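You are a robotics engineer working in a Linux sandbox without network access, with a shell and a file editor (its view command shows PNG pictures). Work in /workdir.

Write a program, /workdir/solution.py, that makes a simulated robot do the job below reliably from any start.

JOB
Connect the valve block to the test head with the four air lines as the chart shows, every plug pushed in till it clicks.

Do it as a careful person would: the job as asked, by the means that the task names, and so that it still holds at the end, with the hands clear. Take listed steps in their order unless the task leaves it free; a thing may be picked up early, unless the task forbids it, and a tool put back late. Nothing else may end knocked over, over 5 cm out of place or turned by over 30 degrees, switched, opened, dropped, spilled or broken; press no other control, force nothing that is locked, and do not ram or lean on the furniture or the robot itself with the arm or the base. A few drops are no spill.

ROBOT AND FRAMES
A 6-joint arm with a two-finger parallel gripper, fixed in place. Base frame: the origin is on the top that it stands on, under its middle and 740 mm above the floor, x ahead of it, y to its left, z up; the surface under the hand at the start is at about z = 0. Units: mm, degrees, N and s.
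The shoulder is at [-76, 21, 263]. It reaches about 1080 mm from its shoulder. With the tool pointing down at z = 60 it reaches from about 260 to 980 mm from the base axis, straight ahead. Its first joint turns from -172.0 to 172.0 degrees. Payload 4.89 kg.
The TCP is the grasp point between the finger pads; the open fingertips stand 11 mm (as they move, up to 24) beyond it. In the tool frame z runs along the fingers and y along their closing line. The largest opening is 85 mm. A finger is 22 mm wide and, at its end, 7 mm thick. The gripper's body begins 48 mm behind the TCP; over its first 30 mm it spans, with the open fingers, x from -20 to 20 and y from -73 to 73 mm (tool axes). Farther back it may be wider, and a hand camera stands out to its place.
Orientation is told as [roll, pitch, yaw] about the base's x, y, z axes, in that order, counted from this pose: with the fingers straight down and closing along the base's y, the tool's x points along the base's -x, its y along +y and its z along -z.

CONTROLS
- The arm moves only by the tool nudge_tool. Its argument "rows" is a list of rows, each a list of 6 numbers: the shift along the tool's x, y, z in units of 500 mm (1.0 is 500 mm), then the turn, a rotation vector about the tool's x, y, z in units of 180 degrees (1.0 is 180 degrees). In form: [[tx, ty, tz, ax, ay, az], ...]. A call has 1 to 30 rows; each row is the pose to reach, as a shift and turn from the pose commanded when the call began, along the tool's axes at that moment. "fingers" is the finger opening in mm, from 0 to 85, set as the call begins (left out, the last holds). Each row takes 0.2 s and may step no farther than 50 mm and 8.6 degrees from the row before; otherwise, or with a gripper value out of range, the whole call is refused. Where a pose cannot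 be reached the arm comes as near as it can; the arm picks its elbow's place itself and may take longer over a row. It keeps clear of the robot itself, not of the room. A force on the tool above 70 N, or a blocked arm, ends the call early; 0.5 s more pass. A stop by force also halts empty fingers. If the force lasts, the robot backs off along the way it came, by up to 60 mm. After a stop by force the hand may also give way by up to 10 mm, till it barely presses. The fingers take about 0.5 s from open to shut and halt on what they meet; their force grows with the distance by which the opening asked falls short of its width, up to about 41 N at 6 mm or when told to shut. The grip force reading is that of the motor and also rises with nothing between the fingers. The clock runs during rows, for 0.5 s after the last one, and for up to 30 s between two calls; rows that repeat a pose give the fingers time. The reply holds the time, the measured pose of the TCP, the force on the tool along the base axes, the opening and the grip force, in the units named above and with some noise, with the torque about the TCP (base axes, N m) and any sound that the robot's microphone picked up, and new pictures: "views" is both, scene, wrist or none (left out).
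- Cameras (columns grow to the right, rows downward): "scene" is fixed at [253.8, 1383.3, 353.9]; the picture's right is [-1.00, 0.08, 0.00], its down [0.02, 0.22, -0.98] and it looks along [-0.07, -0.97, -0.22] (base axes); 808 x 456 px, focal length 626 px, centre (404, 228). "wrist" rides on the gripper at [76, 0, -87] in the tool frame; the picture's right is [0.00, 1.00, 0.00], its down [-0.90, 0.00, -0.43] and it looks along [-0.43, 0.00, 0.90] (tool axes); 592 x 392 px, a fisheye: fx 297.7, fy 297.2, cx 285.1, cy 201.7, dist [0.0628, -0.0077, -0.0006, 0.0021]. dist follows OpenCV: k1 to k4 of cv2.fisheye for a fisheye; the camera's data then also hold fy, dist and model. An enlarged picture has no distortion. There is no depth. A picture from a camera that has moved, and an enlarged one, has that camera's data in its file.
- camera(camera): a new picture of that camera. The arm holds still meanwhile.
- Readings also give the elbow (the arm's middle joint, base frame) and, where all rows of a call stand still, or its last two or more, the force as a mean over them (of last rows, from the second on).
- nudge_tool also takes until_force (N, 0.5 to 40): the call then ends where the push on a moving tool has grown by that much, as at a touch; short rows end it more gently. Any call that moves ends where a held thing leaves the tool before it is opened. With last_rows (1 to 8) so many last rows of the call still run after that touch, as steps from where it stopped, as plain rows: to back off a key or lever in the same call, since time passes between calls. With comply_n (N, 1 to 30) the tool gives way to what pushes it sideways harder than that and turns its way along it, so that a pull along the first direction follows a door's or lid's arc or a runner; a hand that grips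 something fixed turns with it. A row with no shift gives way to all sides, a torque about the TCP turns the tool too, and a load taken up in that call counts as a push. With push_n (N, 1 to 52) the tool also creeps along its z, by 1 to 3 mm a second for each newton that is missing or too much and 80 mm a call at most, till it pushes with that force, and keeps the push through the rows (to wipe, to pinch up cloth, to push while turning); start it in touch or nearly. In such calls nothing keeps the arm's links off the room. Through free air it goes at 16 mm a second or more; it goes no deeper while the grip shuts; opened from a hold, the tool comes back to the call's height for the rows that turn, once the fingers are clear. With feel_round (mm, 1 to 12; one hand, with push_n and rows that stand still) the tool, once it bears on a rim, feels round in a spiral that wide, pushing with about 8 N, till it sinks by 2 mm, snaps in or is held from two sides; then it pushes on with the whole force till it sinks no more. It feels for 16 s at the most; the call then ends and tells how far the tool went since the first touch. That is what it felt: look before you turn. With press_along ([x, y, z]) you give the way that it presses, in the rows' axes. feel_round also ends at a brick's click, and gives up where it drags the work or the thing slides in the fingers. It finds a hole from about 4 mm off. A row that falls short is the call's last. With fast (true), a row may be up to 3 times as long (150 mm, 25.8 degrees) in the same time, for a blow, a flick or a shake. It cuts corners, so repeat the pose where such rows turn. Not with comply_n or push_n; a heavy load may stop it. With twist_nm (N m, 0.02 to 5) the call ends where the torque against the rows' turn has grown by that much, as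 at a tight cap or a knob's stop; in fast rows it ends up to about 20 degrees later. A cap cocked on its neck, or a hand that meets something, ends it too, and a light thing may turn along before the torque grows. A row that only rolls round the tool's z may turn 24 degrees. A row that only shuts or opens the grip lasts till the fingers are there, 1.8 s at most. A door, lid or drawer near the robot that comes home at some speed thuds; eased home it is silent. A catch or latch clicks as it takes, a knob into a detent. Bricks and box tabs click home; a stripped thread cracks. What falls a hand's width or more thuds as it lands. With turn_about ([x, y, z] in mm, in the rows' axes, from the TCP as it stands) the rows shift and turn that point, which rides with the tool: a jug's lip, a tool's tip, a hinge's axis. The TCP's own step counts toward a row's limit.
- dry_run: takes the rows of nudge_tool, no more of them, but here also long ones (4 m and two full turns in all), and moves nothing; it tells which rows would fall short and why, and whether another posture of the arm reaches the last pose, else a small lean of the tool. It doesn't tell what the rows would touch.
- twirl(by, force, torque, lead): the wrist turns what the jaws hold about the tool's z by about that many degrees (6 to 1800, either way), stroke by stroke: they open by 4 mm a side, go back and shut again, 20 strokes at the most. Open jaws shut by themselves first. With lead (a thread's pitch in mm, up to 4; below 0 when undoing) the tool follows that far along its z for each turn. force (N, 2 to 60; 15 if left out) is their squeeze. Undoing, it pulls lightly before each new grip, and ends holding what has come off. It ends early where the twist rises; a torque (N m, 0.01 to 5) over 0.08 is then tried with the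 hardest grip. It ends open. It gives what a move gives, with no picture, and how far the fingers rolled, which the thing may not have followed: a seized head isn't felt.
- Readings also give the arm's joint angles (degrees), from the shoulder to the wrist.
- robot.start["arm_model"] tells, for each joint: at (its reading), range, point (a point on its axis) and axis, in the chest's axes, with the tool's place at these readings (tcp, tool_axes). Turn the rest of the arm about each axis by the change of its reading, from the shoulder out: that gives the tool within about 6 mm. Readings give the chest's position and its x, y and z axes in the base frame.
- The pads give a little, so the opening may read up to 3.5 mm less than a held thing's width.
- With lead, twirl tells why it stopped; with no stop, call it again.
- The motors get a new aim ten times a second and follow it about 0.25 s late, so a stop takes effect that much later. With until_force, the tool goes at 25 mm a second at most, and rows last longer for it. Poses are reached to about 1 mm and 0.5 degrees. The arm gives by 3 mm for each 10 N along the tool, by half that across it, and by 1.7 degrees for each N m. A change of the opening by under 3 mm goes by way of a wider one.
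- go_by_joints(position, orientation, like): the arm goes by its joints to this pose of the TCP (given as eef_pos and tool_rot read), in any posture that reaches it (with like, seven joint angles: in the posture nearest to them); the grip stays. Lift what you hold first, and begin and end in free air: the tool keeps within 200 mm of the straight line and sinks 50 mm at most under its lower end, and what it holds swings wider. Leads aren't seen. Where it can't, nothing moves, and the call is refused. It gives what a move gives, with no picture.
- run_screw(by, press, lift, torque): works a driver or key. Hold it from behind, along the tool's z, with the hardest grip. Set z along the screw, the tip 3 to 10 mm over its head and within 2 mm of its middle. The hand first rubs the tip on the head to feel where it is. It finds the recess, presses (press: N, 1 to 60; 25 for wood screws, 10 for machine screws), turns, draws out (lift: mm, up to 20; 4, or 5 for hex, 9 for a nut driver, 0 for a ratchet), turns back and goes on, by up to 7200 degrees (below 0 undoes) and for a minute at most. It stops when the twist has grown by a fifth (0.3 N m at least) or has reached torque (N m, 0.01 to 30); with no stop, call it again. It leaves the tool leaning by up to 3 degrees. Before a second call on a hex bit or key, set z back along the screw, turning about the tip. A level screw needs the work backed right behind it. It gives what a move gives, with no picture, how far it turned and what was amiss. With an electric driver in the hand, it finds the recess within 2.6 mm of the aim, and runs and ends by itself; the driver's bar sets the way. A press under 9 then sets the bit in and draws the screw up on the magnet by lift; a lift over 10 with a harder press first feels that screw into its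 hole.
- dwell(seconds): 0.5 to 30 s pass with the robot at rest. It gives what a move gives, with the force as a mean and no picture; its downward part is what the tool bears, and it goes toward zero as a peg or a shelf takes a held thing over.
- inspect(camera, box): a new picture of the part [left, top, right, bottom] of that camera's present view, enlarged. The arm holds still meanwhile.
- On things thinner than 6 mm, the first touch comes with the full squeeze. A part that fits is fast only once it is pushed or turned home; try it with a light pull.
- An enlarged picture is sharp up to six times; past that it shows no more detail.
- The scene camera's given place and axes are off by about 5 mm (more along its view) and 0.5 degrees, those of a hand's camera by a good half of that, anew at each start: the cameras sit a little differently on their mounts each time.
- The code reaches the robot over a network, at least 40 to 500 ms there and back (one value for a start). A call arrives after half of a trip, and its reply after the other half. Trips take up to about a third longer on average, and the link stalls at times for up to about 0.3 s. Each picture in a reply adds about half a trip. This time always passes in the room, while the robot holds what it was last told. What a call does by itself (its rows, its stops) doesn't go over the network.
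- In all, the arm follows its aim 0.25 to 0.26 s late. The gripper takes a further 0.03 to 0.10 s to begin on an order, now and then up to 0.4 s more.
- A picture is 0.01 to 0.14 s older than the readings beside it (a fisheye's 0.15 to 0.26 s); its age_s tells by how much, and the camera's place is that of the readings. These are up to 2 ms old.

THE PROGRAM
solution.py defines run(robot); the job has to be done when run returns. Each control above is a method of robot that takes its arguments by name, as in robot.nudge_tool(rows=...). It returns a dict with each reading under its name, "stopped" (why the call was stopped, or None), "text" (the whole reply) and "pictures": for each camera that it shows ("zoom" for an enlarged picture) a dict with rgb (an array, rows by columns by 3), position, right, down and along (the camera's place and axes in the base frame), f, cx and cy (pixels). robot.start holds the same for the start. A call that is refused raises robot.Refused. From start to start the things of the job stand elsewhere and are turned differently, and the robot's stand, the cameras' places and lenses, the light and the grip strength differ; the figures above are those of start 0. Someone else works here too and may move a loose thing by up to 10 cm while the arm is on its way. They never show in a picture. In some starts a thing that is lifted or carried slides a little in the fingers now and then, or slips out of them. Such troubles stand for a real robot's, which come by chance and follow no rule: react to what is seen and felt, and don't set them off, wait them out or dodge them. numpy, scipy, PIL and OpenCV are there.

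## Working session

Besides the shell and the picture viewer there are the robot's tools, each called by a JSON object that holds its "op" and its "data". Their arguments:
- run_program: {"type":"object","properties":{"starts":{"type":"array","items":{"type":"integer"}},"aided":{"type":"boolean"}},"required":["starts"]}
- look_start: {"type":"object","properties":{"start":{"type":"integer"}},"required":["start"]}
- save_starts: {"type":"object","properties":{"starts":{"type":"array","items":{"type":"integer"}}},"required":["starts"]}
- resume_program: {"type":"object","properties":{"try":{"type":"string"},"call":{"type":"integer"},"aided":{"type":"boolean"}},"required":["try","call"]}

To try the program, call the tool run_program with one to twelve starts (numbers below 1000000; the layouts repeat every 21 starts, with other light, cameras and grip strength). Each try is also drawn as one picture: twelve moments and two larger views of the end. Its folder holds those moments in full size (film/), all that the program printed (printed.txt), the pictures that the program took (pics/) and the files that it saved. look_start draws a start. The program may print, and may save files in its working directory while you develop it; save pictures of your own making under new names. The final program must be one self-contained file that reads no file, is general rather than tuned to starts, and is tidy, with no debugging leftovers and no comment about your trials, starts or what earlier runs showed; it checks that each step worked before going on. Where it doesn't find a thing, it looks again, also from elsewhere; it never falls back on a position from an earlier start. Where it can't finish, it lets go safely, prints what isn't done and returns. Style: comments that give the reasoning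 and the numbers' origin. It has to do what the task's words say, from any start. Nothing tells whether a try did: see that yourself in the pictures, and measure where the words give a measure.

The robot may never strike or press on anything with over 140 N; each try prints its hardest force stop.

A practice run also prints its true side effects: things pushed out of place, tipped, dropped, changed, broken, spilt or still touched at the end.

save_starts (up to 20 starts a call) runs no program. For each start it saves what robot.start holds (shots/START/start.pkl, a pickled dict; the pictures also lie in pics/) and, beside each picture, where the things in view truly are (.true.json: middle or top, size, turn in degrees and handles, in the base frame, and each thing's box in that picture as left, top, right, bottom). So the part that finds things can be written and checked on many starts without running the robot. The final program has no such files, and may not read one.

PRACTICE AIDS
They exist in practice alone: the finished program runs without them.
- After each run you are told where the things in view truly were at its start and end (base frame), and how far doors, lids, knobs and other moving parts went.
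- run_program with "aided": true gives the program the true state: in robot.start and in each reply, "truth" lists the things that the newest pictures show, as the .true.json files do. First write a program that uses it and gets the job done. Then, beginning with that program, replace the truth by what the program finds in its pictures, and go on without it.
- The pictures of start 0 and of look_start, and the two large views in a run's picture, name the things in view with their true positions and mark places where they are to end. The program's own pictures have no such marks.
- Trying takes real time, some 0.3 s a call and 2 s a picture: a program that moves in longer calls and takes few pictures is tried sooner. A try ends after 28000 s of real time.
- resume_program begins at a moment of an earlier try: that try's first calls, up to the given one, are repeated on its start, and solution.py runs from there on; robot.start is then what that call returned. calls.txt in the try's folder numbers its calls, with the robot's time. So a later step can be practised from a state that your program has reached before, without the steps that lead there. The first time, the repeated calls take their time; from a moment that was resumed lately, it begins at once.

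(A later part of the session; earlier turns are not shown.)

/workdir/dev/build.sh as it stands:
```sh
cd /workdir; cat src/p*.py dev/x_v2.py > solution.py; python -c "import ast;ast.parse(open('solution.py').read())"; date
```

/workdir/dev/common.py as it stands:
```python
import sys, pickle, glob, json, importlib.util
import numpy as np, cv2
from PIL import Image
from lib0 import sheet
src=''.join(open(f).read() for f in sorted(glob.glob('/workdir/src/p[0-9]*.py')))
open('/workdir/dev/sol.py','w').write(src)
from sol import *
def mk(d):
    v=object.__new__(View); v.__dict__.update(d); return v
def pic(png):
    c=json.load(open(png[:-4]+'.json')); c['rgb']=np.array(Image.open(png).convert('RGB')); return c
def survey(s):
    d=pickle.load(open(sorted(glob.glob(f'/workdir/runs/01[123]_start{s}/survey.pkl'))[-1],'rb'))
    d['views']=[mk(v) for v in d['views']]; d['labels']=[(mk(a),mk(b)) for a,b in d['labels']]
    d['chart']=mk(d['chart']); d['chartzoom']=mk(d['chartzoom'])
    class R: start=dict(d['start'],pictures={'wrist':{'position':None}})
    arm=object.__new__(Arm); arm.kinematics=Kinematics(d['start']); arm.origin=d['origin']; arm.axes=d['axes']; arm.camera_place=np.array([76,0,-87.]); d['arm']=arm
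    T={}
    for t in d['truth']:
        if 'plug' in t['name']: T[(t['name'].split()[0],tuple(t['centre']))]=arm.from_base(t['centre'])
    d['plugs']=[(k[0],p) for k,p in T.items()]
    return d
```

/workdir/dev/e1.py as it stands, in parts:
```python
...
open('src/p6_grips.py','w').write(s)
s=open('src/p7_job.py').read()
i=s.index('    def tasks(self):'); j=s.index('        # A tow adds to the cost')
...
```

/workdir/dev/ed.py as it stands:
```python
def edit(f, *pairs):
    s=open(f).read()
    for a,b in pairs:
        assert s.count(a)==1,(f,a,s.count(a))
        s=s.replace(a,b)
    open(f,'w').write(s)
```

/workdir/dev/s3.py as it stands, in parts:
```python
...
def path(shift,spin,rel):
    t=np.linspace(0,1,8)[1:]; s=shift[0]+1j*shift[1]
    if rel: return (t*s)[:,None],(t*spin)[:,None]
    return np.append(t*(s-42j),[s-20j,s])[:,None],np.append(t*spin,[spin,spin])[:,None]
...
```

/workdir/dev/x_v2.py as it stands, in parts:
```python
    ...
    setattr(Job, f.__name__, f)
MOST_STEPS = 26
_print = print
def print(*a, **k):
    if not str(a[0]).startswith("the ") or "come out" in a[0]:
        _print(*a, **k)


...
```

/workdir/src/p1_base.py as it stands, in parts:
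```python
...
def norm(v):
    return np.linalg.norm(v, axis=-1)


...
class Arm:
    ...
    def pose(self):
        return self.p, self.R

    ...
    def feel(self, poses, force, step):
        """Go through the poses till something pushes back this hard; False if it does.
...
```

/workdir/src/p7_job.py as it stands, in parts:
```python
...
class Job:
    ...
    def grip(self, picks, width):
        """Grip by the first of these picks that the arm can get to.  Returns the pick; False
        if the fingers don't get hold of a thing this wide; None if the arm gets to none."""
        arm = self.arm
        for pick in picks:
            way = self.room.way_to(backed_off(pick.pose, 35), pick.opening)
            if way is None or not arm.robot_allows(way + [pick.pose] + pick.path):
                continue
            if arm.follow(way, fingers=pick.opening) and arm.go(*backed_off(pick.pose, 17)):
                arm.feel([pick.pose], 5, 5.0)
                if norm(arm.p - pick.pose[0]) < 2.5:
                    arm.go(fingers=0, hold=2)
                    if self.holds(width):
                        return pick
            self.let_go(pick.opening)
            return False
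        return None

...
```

View /workdir/runs/044_start114/film.png

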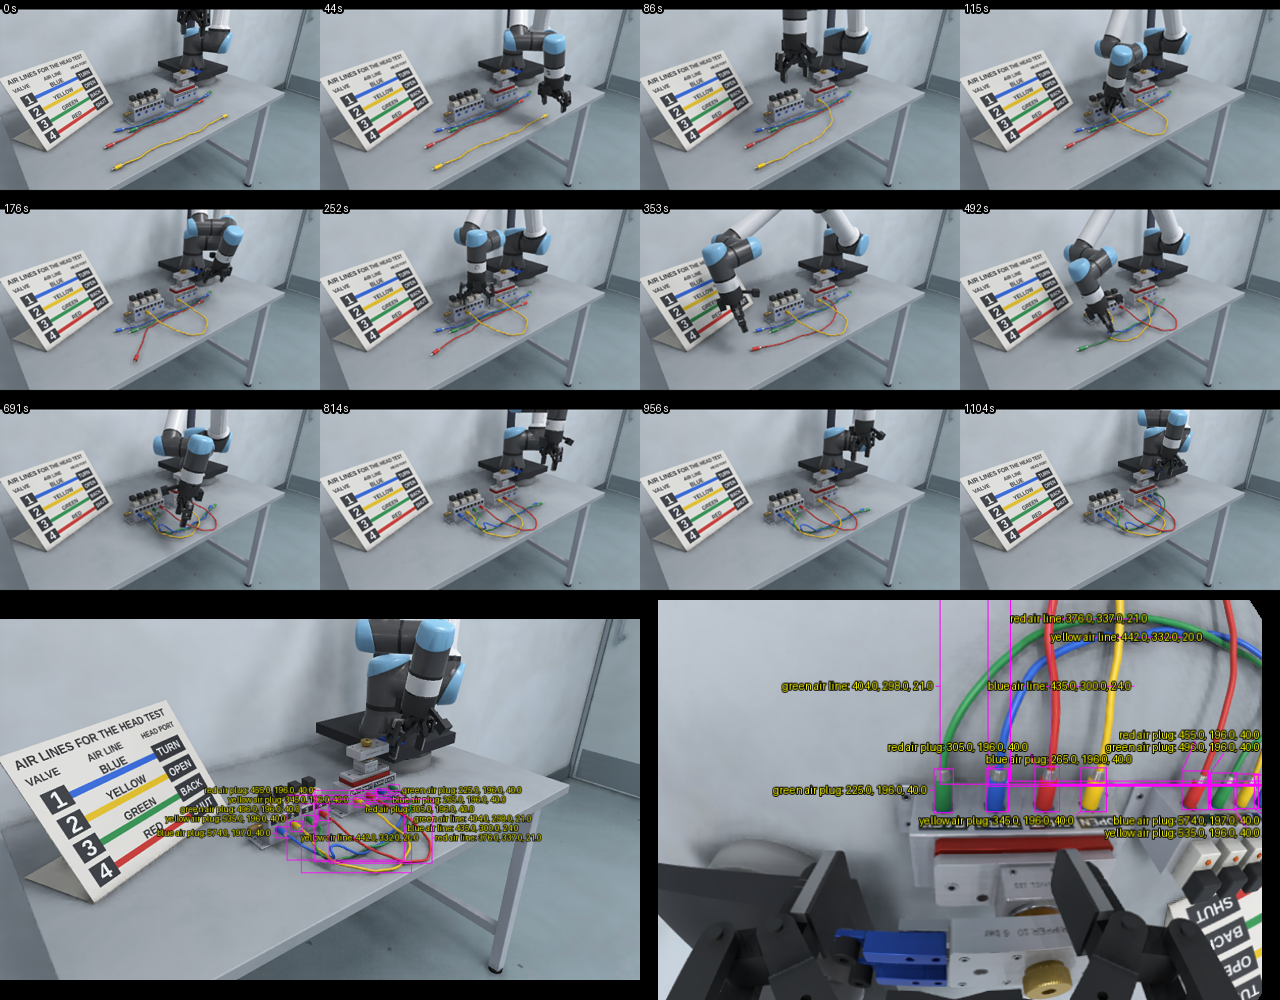

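```bash
cd /workdir && cat > solution.py <<'E'
def run(robot):
    print({k: v for k, v in robot.start.items() if k not in ("pictures", "arm_model")})
    for i in range(2):
        r = robot.dwell(seconds=0.5)
        print(r["eef_pos"], r["tool_rot"], r["ft_force"], r["joint angles"])
E
```

```text
(no output)
```

{"op": "resume_program", "data": {"try": "044_start116", "call": 85}}

```text
start 116: the program ran to its end; ended at 144 s after 2 calls; force stops 0; side effects: none; picture: runs/045_start116/film.png
truly, at the start (base frame, mm): blue air line middle [472.0, 314.0, 4.0]; blue air plug middle [748.0, 307.0, 7.0], turned 85.0 degrees; blue air plug middle [195.0, 322.0, 7.0], turned 87.0 degrees; yellow air line middle [345.0, 448.0, 4.0]; yellow air plug middle [622.0, 448.0, 7.0], turned -82.0 degrees; yellow air plug middle [69.0, 449.0, 7.0], turned 88.0 degrees; green air line middle [449.0, 262.0, 4.0]; green air plug middle [724.0, 239.0, 7.0], turned 77.0 degrees; green air plug middle [173.0, 287.0, 7.0], turned 82.0 degrees; red air line middle [454.0, 421.0, 4.0]; red air plug middle [730.0, 426.0, 7.0], turned 88.0 degrees; red air plug middle [177.0, 417.0, 7.0], turned -88.0 degrees
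truly, at the end (base frame, mm): blue air line middle [472.0, 314.0, 4.0]; blue air plug middle [748.0, 307.0, 7.0], turned 85.0 degrees; blue air plug middle [195.0, 322.0, 7.0], turned 87.0 degrees; yellow air line middle [435.0, 384.0, 20.0]; yellow air plug middle [535.0, 246.0, 40.0], turned -7.0 degrees; yellow air plug middle [345.0, 246.0, 40.0], turned -2.0 degrees; green air line middle [449.0, 262.0, 4.0]; green air plug middle [724.0, 239.0, 7.0], turned 77.0 degrees; green air plug middle [173.0, 287.0, 7.0], turned 82.0 degrees; red air line middle [454.0, 421.0, 4.0]; red air plug middle [730.0, 426.0, 7.0], turned 84.0 degrees; red air plug middle [177.0, 417.0, 7.0], turned -87.0 degrees
{'stopped': None, 'text': "t: 141.5\neef_pos: [192.3, 416.4, 41.6]\ntool_rot: [-0.4, 17.9, 1.1]\nft_force: [1.3, 0.7, 0.3]\ntorque: [0.04, 0.02, 0.0]\nfinger_gap: 26.2\ngrasp_force: 0.1\njoint angles: [47.1, 25.2, 0.0, 129.1, 141.4, 77.5, 44.5]\nelbow: [178.4, 138.4, 645.8]\njoints allow a turn about the tool's z of: [130.0, -220.0]\nchest position: [0.1, 0.1, 263.1]\nchest axes: [[1.0, 0.0, 0.0], [0.0, 1.0, 0.0], [0.0, 0.0, 1.0]]", 't': 141.5, 'eef_pos': [192.3, 416.4, 41.6], 'tool_rot': [-0.4, 17.9, 1.1], 'ft_force': [1.3, 0.7, 0.3], 'torque': [0.04, 0.02, 0.0], 'finger_gap': 26.2, 'grasp_force': 0.1, 'joint angles': [47.1, 25.2, 0.0, 129.1, 141.4, 77.5, 44.5], 'elbow': [178.4, 138.4, 645.8], "joints allow a turn about the tool's z of": [130.0, -220.0], 'chest position': [0.1, 0.1, 263.1], 'chest axes': [[1.0, 0.0, 0.0], [0.0, 1.0, 0.0], [0.0, 0.0, 1.0]]}
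[192.4, 416.3, 41.7] [-0.4, 17.9, 1.1] [-0.9, 0.4, 0.6] [47.1, 25.2, 0.0, 129.2, 141.4, 77.5, 44.5]
[192.4, 416.3, 41.7] [-0.4, 17.9, 1.1] [1.3, 0.5, -0.7] [47.1, 25.2, 0.0, 129.2, 141.4, 77.5, 44.5]
```

{"op": "resume_program", "data": {"try": "044_start116", "call": 86}}

```text
start 116: the program ran to its end; ended at 146 s after 2 calls; force stops 0; side effects: none; picture: runs/046_start116/film.png
truly, at the start (base frame, mm): blue air line middle [472.0, 314.0, 4.0]; blue air plug middle [748.0, 307.0, 7.0], turned 85.0 degrees; blue air plug middle [195.0, 322.0, 7.0], turned 87.0 degrees; yellow air line middle [345.0, 448.0, 4.0]; yellow air plug middle [622.0, 448.0, 7.0], turned -82.0 degrees; yellow air plug middle [69.0, 449.0, 7.0], turned 88.0 degrees; green air line middle [449.0, 262.0, 4.0]; green air plug middle [724.0, 239.0, 7.0], turned 77.0 degrees; green air plug middle [173.0, 287.0, 7.0], turned 82.0 degrees; red air line middle [454.0, 421.0, 4.0]; red air plug middle [730.0, 426.0, 7.0], turned 88.0 degrees; red air plug middle [177.0, 417.0, 7.0], turned -88.0 degrees
truly, at the end (base frame, mm): blue air line middle [472.0, 314.0, 4.0]; blue air plug middle [748.0, 307.0, 7.0], turned 85.0 degrees; blue air plug middle [195.0, 322.0, 7.0], turned 87.0 degrees; yellow air line middle [435.0, 384.0, 20.0]; yellow air plug middle [535.0, 246.0, 40.0], turned -7.0 degrees; yellow air plug middle [345.0, 246.0, 40.0], turned -2.0 degrees; green air line middle [449.0, 262.0, 4.0]; green air plug middle [724.0, 239.0, 7.0], turned 77.0 degrees; green air plug middle [173.0, 287.0, 7.0], turned 82.0 degrees; red air line middle [454.0, 421.0, 4.0]; red air plug middle [730.0, 426.0, 7.0], turned 84.0 degrees; red air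 plug middle [177.0, 417.0, 7.0], turned -87.0 degrees
{'stopped': None, 'text': "t: 143.1\neef_pos: [186.8, 419.7, 26.2]\ntool_rot: [-0.4, 17.9, 1.0]\nft_force: [1.3, 0.4, 1.9]\ntorque: [0.07, 0.0, -0.01]\nfinger_gap: 26.2\ngrasp_force: 0.1\njoint angles: [47.9, 27.7, 0.0, 129.2, 144.2, 77.3, 45.4]\nelbow: [187.4, 152.4, 636.8]\njoints allow a turn about the tool's z of: [130.0, -220.0]\nchest position: [0.1, 0.1, 263.1]\nchest axes: [[1.0, 0.0, 0.0], [0.0, 1.0, 0.0], [0.0, 0.0, 1.0]]", 't': 143.1, 'eef_pos': [186.8, 419.7, 26.2], 'tool_rot': [-0.4, 17.9, 1.0], 'ft_force': [1.3, 0.4, 1.9], 'torque': [0.07, 0.0, -0.01], 'finger_gap': 26.2, 'grasp_force': 0.1, 'joint angles': [47.9, 27.7, 0.0, 129.2, 144.2, 77.3, 45.4], 'elbow': [187.4, 152.4, 636.8], "joints allow a turn about the tool's z of": [130.0, -220.0], 'chest position': [0.1, 0.1, 263.1], 'chest axes': [[1.0, 0.0, 0.0], [0.0, 1.0, 0.0], [0.0, 0.0, 1.0]]}
[186.8, 419.6, 26.2] [-0.4, 17.9, 1.0] [-0.7, 0.4, 1.2] [47.9, 27.7, 0.0, 129.3, 144.2, 77.3, 45.4]
[186.8, 419.6, 26.2] [-0.4, 17.9, 1.0] [1.5, 0.5, -0.1] [47.9, 27.7, 0.0, 129.3, 144.2, 77.3, 45.4]
```

```bash
cd /workdir && python - <<'E'
import sys
sys.path.insert(0,'dev')
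from ed import edit
edit('src/p7_job.py',("""                arm.feel([pick.pose], 5, 5.0)
                if norm""","""                if arm.feel([pick.pose], 5, 5.0) and norm(arm.p - pick.pose[0]) > 2:  # off, with nothing in the way
                    arm.feel([pick.pose], 5, 5.0)
                if norm"""))
edit('dev/x_v2.py',("""    if not str(a[0]).startswith("the ") or "come out" in a[0]:
        _print(*a, **k)
""","""    with open("dev.txt", "a") as f:
        _print(*a, **k, file=f)
    if str(a[0]).startswith(("all ", "not done", "stopped", "a step")) or "come out" in str(a[0]):
        _print(*a, **k)
"""),("MOST_STEPS = 26","MOST_STEPS = 40"))
E
awk 'length>120{print FILENAME": "FNR}' src/*.py; sh dev/build.sh; cat runs/044_start116/printed.txt | head -5; cat runs/044_start114/printed.txt | head -24
```

```text
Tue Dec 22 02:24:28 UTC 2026
bench [575.1 235.6   0. ] -179.97 [-1.15 -1.42  1.57 -0.07  0.02  0.08] {'r': (3, 5), 'g': (2, 7), 'y': (1, 4), 'b': (0, 6)}
     lean 18 room 2.9 slip [0.0, 0.0] [-0.1 13.8 -0.2 F12 snap]
  t34 connect yellow 1 (-45 -213 7) 180 -> True
     t 93 heard None stop stopped in row 4: the force on the tool changed by as much a F (-0 -0 0) at (471 -223 26) gap 25.4
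     lean -18 room 12.0 slip [0.0, 0.0] [0.1 9.8 -0.6 F-0] [0.1 13.9 -0.1 F9 snap]
bench [574.8 185.    0. ] 179.98 [-0.11  0.07  3.27 -0.42  0.2   0.24] {'r': (3, 5), 'g': (2, 7), 'y': (1, 4), 'b': (0, 6)}
     lean -18 room 12.0 slip [-0.0, 0.0] [-0.3 14.1 -0.4 F9 snap]
  t32 connect yellow 4 (329 -212 7) -2 -> True
     lean 18 room 12.0 slip [0.0, 0.0] [-0.1 12.6 0.4 F-1 snap]
  t80 connect yellow 1 (-211 -198 7) 174 -> True
     by (-89 -69 4) w 7.0 shift (23 -39) 60 lift 35 score -72 False
  t127 tow red 5 (361 -40 7) seen -> True
     by (-13 -75 4) w 7.0 shift (0 0) -30 lift 35 score -53 False
  t180 tow red 5 (352 -46 7) seen -> True
     by (354 -70 7) w 14.0 shift (-23 -39) -30 lift 35 score 39 True
     at (349 -149 86)     grip -> None 0 []
     by (82 -62 4) w 7.0 shift (-63 -108) 0 lift 35 score 15 True
     at (54 -58 102)     grip -> None 0 []
     by (8 -87 4) w 7.0 shift (-40 -69) -60 lift 35 score 7 True
     t 264 heard None stop stopped in row 4: the force on the tool changed by as much a F (0 1 0) at (10 -87 24) gap 19.0
  t229 tow red 5 (354 -70 7) seen -> True
     lean -18 room 12.0 slip [0.0, -0.0] [-0.5 9.6 0.7 F1] [-0.5 13.7 0.5 F16 snap]
  t284 connect red 5 (295 -86 7) 24 -> True
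     lean 18 room 12.0 slip [0.0, 0.0] [0.0 12.7 0.3 F0 snap]
  t344 connect red 3 (-180 -107 7) 163 -> True
     lean 18 room 12.0 slip [-0.0, 0.0] [-0.3 9.4 -0.4 F-2] [-0.3 12.4 -0.5 F10 snap]
  t399 connect blue 0 (-107 -7 7) 166 -> True
     by (102 -120 4) w 7.0 shift (-125 0) -30 lift 38 score -32 True
  t457 tow blue 6 (445 -10 8) seen -> True
```

{"op": "run_program", "data": {"starts": [219,240,213,234,218,239,227,248,210,211,212,216]}}

```text
start 219: the program ran to its end; ended at 954 s after 506 calls; force stops 0; side effects: none; picture: runs/047_start219/film.png
truly, at the start (base frame, mm): blue air line middle [411.0, 219.0, 10.0]; blue air plug middle [683.0, 191.0, 7.0], turned 75.0 degrees; blue air plug middle [138.0, 197.0, 8.0], turned -110.0 degrees; yellow air line middle [520.0, 389.0, 4.0]; yellow air plug middle [796.0, 382.0, 7.0], turned -84.0 degrees; yellow air plug middle [244.0, 397.0, 7.0], turned 87.0 degrees; green air line middle [364.0, 221.0, 8.0]; green air plug middle [638.0, 228.0, 8.0], turned -170.0 degrees; green air plug middle [94.0, 179.0, 7.0], turned 97.0 degrees; red air line middle [488.0, 243.0, 4.0]; red air plug middle [764.0, 261.0, 7.0], turned 92.0 degrees; red air plug middle [212.0, 225.0, 7.0], turned -68.0 degrees; air line chart middle [811.0, -33.0, 133.0], turned -153.0 degrees
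truly, at the end (base frame, mm): blue air line middle [423.0, 320.0, 18.0]; blue air plug middle [575.0, 197.0, 39.0], turned -9.0 degrees; blue air plug middle [265.0, 196.0, 40.0], turned 2.0 degrees; yellow air line middle [420.0, 332.0, 21.0]; yellow air plug middle [535.0, 196.0, 40.0], turned -49.0 degrees; yellow air plug middle [344.0, 196.0, 40.0], turned 8.0 degrees; green air line middle [369.0, 324.0, 23.0]; green air plug middle [495.0, 196.0, 40.0], turned 179.0 degrees; green air plug middle [225.0, 196.0, 40.0], turned 180.0 degrees; red air line middle [395.0, 336.0, 27.0]; red air plug middle [455.0, 196.0, 40.0], turned 171.0 degrees; red air plug middle [305.0, 196.0, 40.0], turned -179.0 degrees
all four lines are connected as the chart shows

start 240: the program ran to its end; ended at 476 s after 280 calls; force stops 0; side effects: none; picture: runs/047_start240/film.png
truly, at the start (base frame, mm): blue air line middle [411.0, 219.0, 10.0]; blue air plug middle [683.0, 191.0, 7.0], turned 75.0 degrees; blue air plug middle [138.0, 197.0, 8.0], turned -110.0 degrees; yellow air line middle [520.0, 389.0, 4.0]; yellow air plug middle [797.0, 382.0, 7.0], turned -84.0 degrees; yellow air plug middle [244.0, 397.0, 7.0], turned 87.0 degrees; green air line middle [364.0, 221.0, 8.0]; green air plug middle [638.0, 228.0, 8.0], turned -170.0 degrees; green air plug middle [94.0, 179.0, 7.0], turned 97.0 degrees; red air line middle [488.0, 242.0, 4.0]; red air plug middle [764.0, 261.0, 7.0], turned 92.0 degrees; red air plug middle [212.0, 225.0, 7.0], turned -68.0 degrees
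truly, at the end (base frame, mm): blue air line middle [417.0, 311.0, 20.0]; blue air plug middle [574.0, 196.0, 39.0], turned -5.0 degrees; blue air plug middle [265.0, 197.0, 39.0], turned 1.0 degrees; yellow air line middle [414.0, 331.0, 24.0]; yellow air plug middle [535.0, 196.0, 40.0], turned -135.0 degrees; yellow air plug middle [345.0, 196.0, 40.0], turned 3.0 degrees; green air line middle [369.0, 315.0, 23.0]; green air plug middle [496.0, 196.0, 40.0], turned 177.0 degrees; green air plug middle [225.0, 196.0, 40.0], turned -179.0 degrees; red air line middle [394.0, 335.0, 26.0]; red air plug middle [455.0, 196.0, 40.0], turned 15.0 degrees; red air plug middle [305.0, 196.0, 40.0], turned -180.0 degrees
all four lines are connected as the chart shows

start 213: the program ran to its end; ended at 635 s after 392 calls; force stops 0; side effects: none; picture: runs/047_start213/film.png
truly, at the start (base frame, mm): blue air line middle [444.0, -397.0, 4.0]; blue air plug middle [676.0, -548.0, 7.0], turned -128.0 degrees; blue air plug middle [215.0, -242.0, 7.0], turned -117.0 degrees; yellow air line middle [370.0, -245.0, 4.0]; yellow air plug middle [565.0, -441.0, 7.0], turned -127.0 degrees; yellow air plug middle [174.0, -49.0, 7.0], turned 43.0 degrees; green air line middle [284.0, -422.0, 4.0]; green air plug middle [488.0, -608.0, 7.0], turned 39.0 degrees; green air plug middle [80.0, -235.0, 7.0], turned 44.0 degrees; red air line middle [376.0, -356.0, 5.0]; red air plug middle [567.0, -556.0, 7.0], turned 44.0 degrees; red air plug middle [196.0, -145.0, 7.0], turned -142.0 degrees
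truly, at the end (base frame, mm): blue air line middle [365.0, -347.0, 21.0]; blue air plug middle [403.0, -550.0, 40.0], turned 140.0 degrees; blue air plug middle [184.0, -332.0, 40.0], turned -22.0 degrees; yellow air line middle [388.0, -347.0, 23.0]; yellow air plug middle [375.0, -523.0, 40.0], turned -176.0 degrees; yellow air plug middle [241.0, -388.0, 40.0], turned 135.0 degrees; green air line middle [350.0, -349.0, 30.0]; green air plug middle [349.0, -494.0, 40.0], turned 135.0 degrees; green air plug middle [156.0, -304.0, 40.0], turned 135.0 degrees; red air line middle [383.0, -347.0, 22.0]; red air plug middle [319.0, -467.0, 40.0], turned 163.0 degrees; red air plug middle [213.0, -360.0, 40.0], turned 138.0 degrees
all four lines are connected as the chart shows

start 234: the program ran to its end; ended at 527 s after 304 calls; force stops 0; side effects: none; picture: runs/047_start234/film.png
truly, at the start (base frame, mm): blue air line middle [444.0, -397.0, 4.0]; blue air plug middle [676.0, -548.0, 7.0], turned -128.0 degrees; blue air plug middle [215.0, -242.0, 7.0], turned -117.0 degrees; yellow air line middle [370.0, -245.0, 4.0]; yellow air plug middle [565.0, -441.0, 7.0], turned -127.0 degrees; yellow air plug middle [174.0, -49.0, 7.0], turned 43.0 degrees; green air line middle [283.0, -422.0, 4.0]; green air plug middle [488.0, -608.0, 7.0], turned 39.0 degrees; green air plug middle [80.0, -235.0, 7.0], turned 44.0 degrees; red air line middle [376.0, -356.0, 5.0]; red air plug middle [566.0, -556.0, 7.0], turned 44.0 degrees; red air plug middle [196.0, -145.0, 7.0], turned -142.0 degrees
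truly, at the end (base frame, mm): blue air line middle [359.0, -340.0, 18.0]; blue air plug middle [403.0, -550.0, 40.0], turned 141.0 degrees; blue air plug middle [185.0, -331.0, 40.0], turned 124.0 degrees; yellow air line middle [391.0, -343.0, 20.0]; yellow air plug middle [376.0, -522.0, 40.0], turned 175.0 degrees; yellow air plug middle [241.0, -389.0, 40.0], turned 133.0 degrees; green air line middle [274.0, -394.0, 12.0]; green air plug middle [348.0, -495.0, 40.0], turned 12.0 degrees; green air plug middle [89.0, -217.0, 7.0], turned 41.0 degrees; red air line middle [357.0, -305.0, 23.0]; red air plug middle [319.0, -466.0, 40.0], turned 139.0 degrees; red air plug middle [213.0, -359.0, 40.0], turned -46.0 degrees
stopped: no plug is left that can be seen and gripped
not done: the green line isn't in the head's fourth port

start 218: the program ran to its end; ended at 712 s after 366 calls; force stops 0; side effects: none; picture: runs/047_start218/film.png
truly, at the start (base frame, mm): blue air line middle [515.0, 290.0, 4.0]; blue air plug middle [790.0, 290.0, 7.0], turned 87.0 degrees; blue air plug middle [250.0, 237.0, 7.0], turned 108.0 degrees; yellow air line middle [417.0, 233.0, 8.0]; yellow air plug middle [691.0, 196.0, 7.0], turned 90.0 degrees; yellow air plug middle [151.0, 308.0, 7.0], turned -112.0 degrees; green air line middle [623.0, 249.0, 4.0]; green air plug middle [898.0, 259.0, 7.0], turned 89.0 degrees; green air plug middle [351.0, 210.0, 7.0], turned 101.0 degrees; red air line middle [679.0, 337.0, 4.0]; red air plug middle [955.0, 350.0, 7.0], turned 89.0 degrees; red air plug middle [403.0, 325.0, 7.0], turned -86.0 degrees
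truly, at the end (base frame, mm): blue air line middle [554.0, 318.0, 22.0]; blue air plug middle [725.0, 196.0, 40.0], turned -175.0 degrees; blue air plug middle [415.0, 196.0, 40.0], turned 155.0 degrees; yellow air line middle [572.0, 333.0, 23.0]; yellow air plug middle [685.0, 196.0, 40.0], turned 180.0 degrees; yellow air plug middle [495.0, 196.0, 40.0], turned -179.0 degrees; green air line middle [533.0, 322.0, 23.0]; green air plug middle [645.0, 196.0, 40.0], turned 179.0 degrees; green air plug middle [375.0, 196.0, 40.0], turned -178.0 degrees; red air line middle [550.0, 337.0, 24.0]; red air plug middle [605.0, 196.0, 40.0], turned -41.0 degrees; red air plug middle [455.0, 196.0, 40.0], turned 0.0 degrees
all four lines are connected as the chart shows

start 239: the program ran to its end; ended at 650 s after 373 calls; force stops 0; side effects: none; picture: runs/047_start239/film.png
truly, at the start (base frame, mm): blue air line middle [515.0, 290.0, 4.0]; blue air plug middle [790.0, 290.0, 7.0], turned 87.0 degrees; blue air plug middle [250.0, 237.0, 7.0], turned 108.0 degrees; yellow air line middle [417.0, 233.0, 8.0]; yellow air plug middle [691.0, 196.0, 7.0], turned 90.0 degrees; yellow air plug middle [151.0, 308.0, 7.0], turned -112.0 degrees; green air line middle [623.0, 249.0, 4.0]; green air plug middle [898.0, 259.0, 7.0], turned 89.0 degrees; green air plug middle [351.0, 210.0, 7.0], turned 101.0 degrees; red air line middle [679.0, 337.0, 4.0]; red air plug middle [955.0, 350.0, 7.0], turned 89.0 degrees; red air plug middle [403.0, 325.0, 7.0], turned -86.0 degrees
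truly, at the end (base frame, mm): blue air line middle [557.0, 319.0, 19.0]; blue air plug middle [724.0, 196.0, 40.0], turned -18.0 degrees; blue air plug middle [415.0, 196.0, 40.0], turned 172.0 degrees; yellow air line middle [561.0, 330.0, 21.0]; yellow air plug middle [685.0, 197.0, 40.0], turned -174.0 degrees; yellow air plug middle [494.0, 197.0, 40.0], turned 1.0 degrees; green air line middle [526.0, 323.0, 22.0]; green air plug middle [645.0, 196.0, 40.0], turned -11.0 degrees; green air plug middle [375.0, 196.0, 40.0], turned 1.0 degrees; red air line middle [545.0, 337.0, 23.0]; red air plug middle [605.0, 196.0, 40.0], turned -9.0 degrees; red air plug middle [455.0, 196.0, 40.0], turned 2.0 degrees
all four lines are connected as the chart shows

start 227: the program ran to its end; ended at 523 s after 291 calls; force stops 0; side effects: none; picture: runs/047_start227/film.png
truly, at the start (base frame, mm): blue air line middle [520.0, 343.0, 4.0]; blue air plug middle [795.0, 338.0, 7.0], turned 93.0 degrees; blue air plug middle [246.0, 337.0, 7.0], turned 96.0 degrees; yellow air line middle [676.0, 357.0, 27.0]; yellow air plug middle [926.0, 443.0, 7.0], turned -86.0 degrees; yellow air plug middle [496.0, 176.0, 74.0], turned -162.0 degrees; green air line middle [515.0, 282.0, 4.0]; green air plug middle [791.0, 271.0, 7.0], turned 80.0 degrees; green air plug middle [239.0, 293.0, 7.0], turned 84.0 degrees; red air line middle [468.0, 306.0, 35.0]; red air plug middle [370.0, 243.0, 13.0], turned 130.0 degrees; red air plug middle [300.0, 403.0, 8.0], turned -110.0 degrees
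truly, at the end (base frame, mm): blue air line middle [506.0, 367.0, 18.0]; blue air plug middle [674.0, 246.0, 40.0], turned -133.0 degrees; blue air plug middle [365.0, 246.0, 40.0], turned 5.0 degrees; yellow air line middle [506.0, 377.0, 26.0]; yellow air plug middle [635.0, 247.0, 40.0], turned -3.0 degrees; yellow air plug middle [445.0, 246.0, 40.0], turned 0.0 degrees; green air line middle [461.0, 375.0, 19.0]; green air plug middle [595.0, 246.0, 40.0], turned -25.0 degrees; green air plug middle [325.0, 246.0, 40.0], turned 176.0 degrees; red air line middle [480.0, 386.0, 22.0]; red air plug middle [555.0, 246.0, 40.0], turned 4.0 degrees; red air plug middle [405.0, 246.0, 40.0], turned -2.0 degrees
all four lines are connected as the chart shows

start 248: the program ran to its end; ended at 597 s after 281 calls; force stops 0; side effects: none; picture: runs/047_start248/film.png
truly, at the start (base frame, mm): blue air line middle [520.0, 344.0, 4.0]; blue air plug middle [795.0, 338.0, 7.0], turned 93.0 degrees; blue air plug middle [246.0, 337.0, 7.0], turned 96.0 degrees; yellow air line middle [676.0, 357.0, 27.0]; yellow air plug middle [925.0, 444.0, 7.0], turned -86.0 degrees; yellow air plug middle [496.0, 176.0, 74.0], turned -162.0 degrees; green air line middle [515.0, 282.0, 4.0]; green air plug middle [791.0, 271.0, 7.0], turned 80.0 degrees; green air plug middle [239.0, 293.0, 7.0], turned 84.0 degrees; red air line middle [468.0, 307.0, 35.0]; red air plug middle [370.0, 243.0, 13.0], turned 130.0 degrees; red air plug middle [300.0, 403.0, 8.0], turned -110.0 degrees
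truly, at the end (base frame, mm): blue air line middle [506.0, 368.0, 18.0]; blue air plug middle [674.0, 246.0, 40.0], turned -176.0 degrees; blue air plug middle [365.0, 246.0, 40.0], turned 176.0 degrees; yellow air line middle [507.0, 377.0, 24.0]; yellow air plug middle [635.0, 246.0, 40.0], turned -177.0 degrees; yellow air plug middle [445.0, 246.0, 40.0], turned 166.0 degrees; green air line middle [461.0, 376.0, 19.0]; green air plug middle [595.0, 246.0, 40.0], turned -26.0 degrees; green air plug middle [325.0, 247.0, 40.0], turned 176.0 degrees; red air line middle [481.0, 386.0, 22.0]; red air plug middle [555.0, 246.0, 40.0], turned 2.0 degrees; red air plug middle [405.0, 246.0, 40.0], turned -2.0 degrees
all four lines are connected as the chart shows

start 210: the program ran to its end; ended at 494 s after 312 calls; force stops 0; side effects: none; picture: runs/047_start210/film.png
truly, at the start (base frame, mm): blue air line middle [126.0, 400.0, 5.0]; blue air plug middle [255.0, 645.0, 7.0], turned -26.0 degrees; blue air plug middle [-25.0, 169.0, 7.0], turned 141.0 degrees; yellow air line middle [90.0, 532.0, 4.0]; yellow air plug middle [292.0, 720.0, 7.0], turned -39.0 degrees; yellow air plug middle [-113.0, 344.0, 7.0], turned 131.0 degrees; green air line middle [178.0, 479.0, 9.0]; green air plug middle [337.0, 705.0, 8.0], turned -33.0 degrees; green air plug middle [-9.0, 277.0, 7.0], turned 134.0 degrees; red air line middle [186.0, 495.0, 5.0]; red air plug middle [432.0, 621.0, 7.0], turned 114.0 degrees; red air plug middle [-47.0, 347.0, 7.0], turned -53.0 degrees
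truly, at the end (base frame, mm): blue air line middle [70.0, 417.0, 30.0]; blue air plug middle [268.0, 474.0, 40.0], turned -130.0 degrees; blue air plug middle [49.0, 255.0, 41.0], turned -132.0 degrees; yellow air line middle [56.0, 449.0, 21.0]; yellow air plug middle [240.0, 446.0, 40.0], turned -120.0 degrees; yellow air plug middle [106.0, 311.0, 40.0], turned 47.0 degrees; green air line middle [57.0, 431.0, 25.0]; green air plug middle [212.0, 418.0, 40.0], turned -137.0 degrees; green air plug middle [21.0, 227.0, 40.0], turned -135.0 degrees; red air line middle [39.0, 445.0, 21.0]; red air plug middle [184.0, 390.0, 40.0], turned 44.0 degrees; red air plug middle [78.0, 284.0, 40.0], turned 45.0 degrees
all four lines are connected as the chart shows

start 211: the program ran to its end; ended at 1095 s after 599 calls; force stops 0; side effects: none; picture: runs/047_start211/film.png
truly, at the start (base frame, mm): blue air line middle [349.0, 241.0, 5.0]; blue air plug middle [624.0, 216.0, 7.0], turned 83.0 degrees; blue air plug middle [73.0, 251.0, 7.0], turned -93.0 degrees; yellow air line middle [473.0, 289.0, 4.0]; yellow air plug middle [749.0, 308.0, 7.0], turned -38.0 degrees; yellow air plug middle [196.0, 288.0, 7.0], turned -84.0 degrees; green air line middle [501.0, 209.0, 4.0]; green air plug middle [777.0, 229.0, 7.0], turned 91.0 degrees; green air plug middle [225.0, 192.0, 7.0], turned 90.0 degrees; red air line middle [322.0, 250.0, 4.0]; red air plug middle [597.0, 242.0, 7.0], turned -89.0 degrees; red air plug middle [50.0, 210.0, 7.0], turned -75.0 degrees; air line chart middle [814.0, -66.0, 133.0], turned -152.0 degrees
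truly, at the end (base frame, mm): blue air line middle [413.0, 269.0, 18.0]; blue air plug middle [575.0, 146.0, 40.0], turned -75.0 degrees; blue air plug middle [265.0, 146.0, 40.0], turned 5.0 degrees; yellow air line middle [413.0, 280.0, 21.0]; yellow air plug middle [535.0, 146.0, 40.0], turned -20.0 degrees; yellow air plug middle [345.0, 146.0, 40.0], turned 5.0 degrees; green air line middle [374.0, 275.0, 21.0]; green air plug middle [495.0, 146.0, 40.0], turned 171.0 degrees; green air plug middle [225.0, 146.0, 39.0], turned -24.0 degrees; red air line middle [388.0, 281.0, 27.0]; red air plug middle [455.0, 147.0, 40.0], turned 0.0 degrees; red air plug middle [305.0, 146.0, 40.0], turned -1.0 degrees
all four lines are connected as the chart shows

start 212: the program ran to its end; ended at 558 s after 317 calls; force stops 0; side effects: none; picture: runs/047_start212/film.png
truly, at the start (base frame, mm): blue air line middle [399.0, 326.0, 5.0]; blue air plug middle [662.0, 244.0, 7.0], turned -110.0 degrees; blue air plug middle [128.0, 369.0, 7.0], turned 88.0 degrees; yellow air line middle [512.0, 342.0, 4.0]; yellow air plug middle [784.0, 372.0, 7.0], turned -78.0 degrees; yellow air plug middle [241.0, 380.0, 8.0], turned 130.0 degrees; green air line middle [303.0, 256.0, 4.0]; green air plug middle [580.0, 243.0, 7.0], turned 84.0 degrees; green air plug middle [27.0, 267.0, 7.0], turned 86.0 degrees; red air line middle [491.0, 420.0, 4.0]; red air plug middle [767.0, 438.0, 7.0], turned 91.0 degrees; red air plug middle [214.0, 412.0, 7.0], turned -91.0 degrees; air line chart middle [801.0, 39.0, 133.0], turned -156.0 degrees
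truly, at the end (base frame, mm): blue air line middle [409.0, 369.0, 22.0]; blue air plug middle [575.0, 246.0, 40.0], turned 0.0 degrees; blue air plug middle [265.0, 247.0, 40.0], turned -1.0 degrees; yellow air line middle [411.0, 378.0, 22.0]; yellow air plug middle [535.0, 246.0, 40.0], turned -163.0 degrees; yellow air plug middle [345.0, 247.0, 40.0], turned -1.0 degrees; green air line middle [363.0, 378.0, 20.0]; green air plug middle [495.0, 246.0, 40.0], turned 180.0 degrees; green air plug middle [225.0, 247.0, 40.0], turned 114.0 degrees; red air line middle [389.0, 388.0, 26.0]; red air plug middle [455.0, 246.0, 40.0], turned -4.0 degrees; red air plug middle [305.0, 246.0, 40.0], turned 1.0 degrees
all four lines are connected as the chart shows

start 216: the program ran to its end; ended at 754 s after 375 calls; force stops 0; side effects: none; picture: runs/047_start216/film.png
truly, at the start (base frame, mm): blue air line middle [353.0, -385.0, 36.0]; blue air plug middle [198.0, -572.0, 96.0], turned -66.0 degrees; blue air plug middle [402.0, -125.0, 7.0], turned 174.0 degrees; yellow air line middle [496.0, -506.0, 4.0]; yellow air plug middle [511.0, -782.0, 7.0], turned -169.0 degrees; yellow air plug middle [481.0, -230.0, 7.0], turned 1.0 degrees; green air line middle [320.0, -395.0, 4.0]; green air plug middle [350.0, -670.0, 7.0], turned -4.0 degrees; green air plug middle [291.0, -120.0, 7.0], turned 2.0 degrees; red air line middle [376.0, -513.0, 4.0]; red air plug middle [424.0, -785.0, 7.0], turned 4.0 degrees; red air plug middle [329.0, -241.0, 7.0], turned -168.0 degrees
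truly, at the end (base frame, mm): blue air line middle [419.0, -422.0, 21.0]; blue air plug middle [296.0, -575.0, 40.0], turned -85.0 degrees; blue air plug middle [296.0, -265.0, 40.0], turned 93.0 degrees; yellow air line middle [426.0, -407.0, 23.0]; yellow air plug middle [296.0, -535.0, 40.0], turned -83.0 degrees; yellow air plug middle [297.0, -345.0, 40.0], turned -86.0 degrees; green air line middle [428.0, -362.0, 21.0]; green air plug middle [296.0, -495.0, 40.0], turned 89.0 degrees; green air plug middle [296.0, -225.0, 40.0], turned 89.0 degrees; red air line middle [437.0, -368.0, 26.0]; red air plug middle [296.0, -455.0, 40.0], turned 71.0 degrees; red air plug middle [296.0, -305.0, 40.0], turned -89.0 degrees
all four lines are connected as the chart shows
```

```bash
cd /workdir && cut -c1-200 runs/047_start234/dev.txt; cat dev/u1.py; cat dev/show.py; python dev/show.py 047_start234
```

```text
bench [ 395.8 -558.4    0. ] 134.96 [ 1.89  0.64  2.77 -0.14 -0.02  0.07] {'r': (3, 5), 'g': (2, 7), 'y': (1, 4), 'b': (0, 6)}
     t 44 heard None stop out of reach, approached as far as the arm can F (0 0 -0) at (462 -63 254) gap 85.2
     lean 18 room 5.9 slip [0.0, -0.0] [-0.3 10.3 -1.0 F-2] [-0.1 11.4 -0.5 F9 snap]
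the yellow plug has clicked into valve port 2
  t46 connect yellow 1 (-34 -203 7) -180 -> True
     by (333 -219 4) w 7.0 shift (-42 15) 0 lift 35 score -20 True
the yellow line has been moved to free its plug
  t88 tow yellow 4 (485 -208 7) seen -> True
     lean 30 room 7.6 slip [0.0, 0.0] [-0.2 13.7 -0.3 F11 snap]
the yellow plug has clicked into the head's first port
  t124 connect yellow 4 (441 -187 7) 18 -> True
     lean -30 room 12.0 slip [0.0, 0.0] [-0.1 11.3 -0.0 F-4] [-0.1 12.0 0.1 F9 snap]
the red plug has clicked into the head's second port
  t170 connect red 5 (432 -151 7) -8 -> True
     lean 18 room 12.0 slip [0.0, 0.0] [0.0 12.7 -0.4 F11 snap]
the red plug has clicked into valve port 4
  t223 connect red 3 (-175 -110 7) 164 -> True
     gap 0.0 for 14.0
     lean 26 room 12.0 slip [2.5, 0.7] [1.2 3.6 -0.3 F2] [0.5 8.1 -0.9 F4] [0.4 8.8 -0.0 F2] [-0.4 7.9 0.5 F0] [-0.3 8.0 0.4 F0] [0.9 2.8 -0.2 F0] [0.8 2.9 -0.2 F-0]
     gap 0.0 for 14.0
  t264 connect blue 6 (349 -94 7) 10 -> False
     by (194 -185 4) w 7.0 shift (-42 15) -30 lift 35 score -8 True
the blue line has been moved to free its plug
  t314 tow blue 6 (334 -31 8) seen -> True
     lean 26 room 12.0 slip [0.0, -0.0] [-0.3 11.0 -1.2 F-4] [-0.2 12.7 -0.5 F9 snap]
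the blue plug has clicked into the head's third port
  t349 connect blue 6 (354 -109 7) 18 -> True
     lean 18 room 12.0 slip [0.0, -0.0] [-0.4 12.2 -0.0 F0 snap]
the blue plug has clicked into valve port 1
  t402 connect blue 0 (-135 -201 7) 178 -> True
     lean 18 room 12.0 slip [0.0, -0.0] [-0.3 9.6 1.2 F-3] [-0.3 12.5 0.8 F11 snap]
the green plug has clicked into valve port 3
  t442 connect green 2 (-97 -31 7) -177 -> True
  t485 tow green 7 (457 -24 7) seen -> None
  t496 tow green 7 (459 -24 7) seen -> None
  t506 tow green 7 (458 -24 7) seen -> None
  t516 tow green 7 (459 -24 7) seen -> None
  t527 tow green 7 (458 -24 7) seen -> None
stopped: no plug is left that can be seen and gripped
not done: the green line isn't in the head's fourth port
from common import *
def load(run):
    log=pickle.load(open(f'runs/{run}/log.pkl','rb')); b=log[0]
    arm=object.__new__(Arm); arm.kinematics=Kinematics(b['start']); arm.origin=b['origin']; arm.axes=b['axes']; arm.camera_error=b['err']
    arm.mount=object.__new__(View); arm.mount.pos=np.array([76,0,-87.])
    room=Room(arm); room.chart=b['chart']; room.margin=15
    return log,arm,room
def mkline(c,d):
    l=object.__new__(Line); l.colour=c; l.points=d[0]; l.plugs=[Plug(m,a) for m,a in d[1]]; return l
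def job_at(run,t):
    log,arm,room=load(run); e=min([e for e in log if e['kind']=='survey'],key=lambda e:abs(e['t']-t))
    job=object.__new__(Job); job.arm=arm; job.room=room; job.seated=set(e['seated']); job.wiring=log[0]['wiring']
    job.idle=0; job.random=np.random.default_rng(0); job.efforts=[0]*8; job.misses=[0]*8; job.lines={}; job.planner=Planner(room); job.note_lines([mkline(c,d) for c,d in e['lines'].items()]); return job
if __name__=='__main__':
    np.set_printoptions(precision=0,suppress=True,linewidth=170)
    job=job_at('025_start21',433); arm,room=job.arm,job.room
    print('shoulder',arm.from_base(arm.kinematics.shoulder), vars(arm.kinematics))
    T=job.tasks()[0]; th=T.line.piece(np.array([130,-136,4.])); print(th)
    for rev in (False,True):
      for lean in (22,-22):
        p,R=holding(th,hold(rev,lean,3,HALF_PAD+8*np.sin(np.radians(lean)))); f=arm.solve(p,R)
        print(rev,lean,p,hand_angles(R),None if f is None else (f[0],f[1],room.distance(f[1])), room.clearance(p,R,15))
    job=job_at('025_start25',454); arm,room=job.arm,job.room
    print('shoulder',arm.from_base(arm.kinematics.shoulder))
    T=[t for t in job.tasks() if t.port==7][0]
    for pk in job.planner.to_port(T,T.plug,job.balls_round(T),-1):
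        print(hand_angles(pk.grip[1]),pk.pose[0])
        for p,R in [pk.pose]+pk.path[:5]:
            q,pts=arm.solve(p,R); hp=p+hand_points(14)@R.T
            print('  ',p,hand_angles(R),q,round(room.clearance(p,R,14)),box_distance(hp,BLOCKS).min().round(),box_distance(arm.to_base(hp),STAND).min().round(),arm.to_base(pts[0]),arm.to_base(p+R@[76,0,-100]))
import sys,pickle,numpy as np,cv2
from lib0 import sheet
RGB=dict(red=(230,0,0),yellow=(200,170,0),green=(0,150,0),blue=(0,60,255))
def top(p): return (int((p[0]+380)*.38),int((100-p[1])*.38))
ims=[]
for f in sys.argv[1:]:
    log=pickle.load(open(f'runs/{f}/log.pkl','rb')); im=None
    for e in log:
        if e['kind']=='survey':
            im=np.full((165,375,3),255,np.uint8); ims.append(im); im[-1]=0; im[:,-1]=0
            for a,b in ((-22,142),(208,375)): cv2.rectangle(im,top((a,0)),top((b,58)),(150,150,150))
            cv2.line(im,top((-430,-258)),top((700,-258)),(0,0,0))
            for c,(pts,plugs) in e['lines'].items():
                for p in pts: cv2.circle(im,top(p),0,RGB[c],-1)
                for m,a in plugs: cv2.line(im,top(m-13*a),top(m+13*a),RGB[c],3); cv2.line(im,top(m),top(m+26*a),(0,0,0),1)
            cv2.putText(im,f"{f.split('start')[1]} t{e['t']:.0f}",(3,14),0,.45,(0,0,0))
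        elif e['kind']=='connect' and e.get('result') is not None:
            cv2.circle(im,top(e['course'][0]),10,(0,0,0) if e['result'] else (255,0,255),1)
        elif e['kind']=='tow':
            cv2.arrowedLine(im,top(e['at']),top(e['at']+e['shift']),(0,0,0),1)
            cv2.polylines(im,[np.array([top(a) for a in e['after']])],False,(255,0,255),1); cv2.circle(im,top(e['after'][0]),4,RGB[e['colour']],1)
    while len(ims)%4: ims.append(np.full((165,375,3),230,np.uint8))
sheet(ims,'dev/a.png',4)
```

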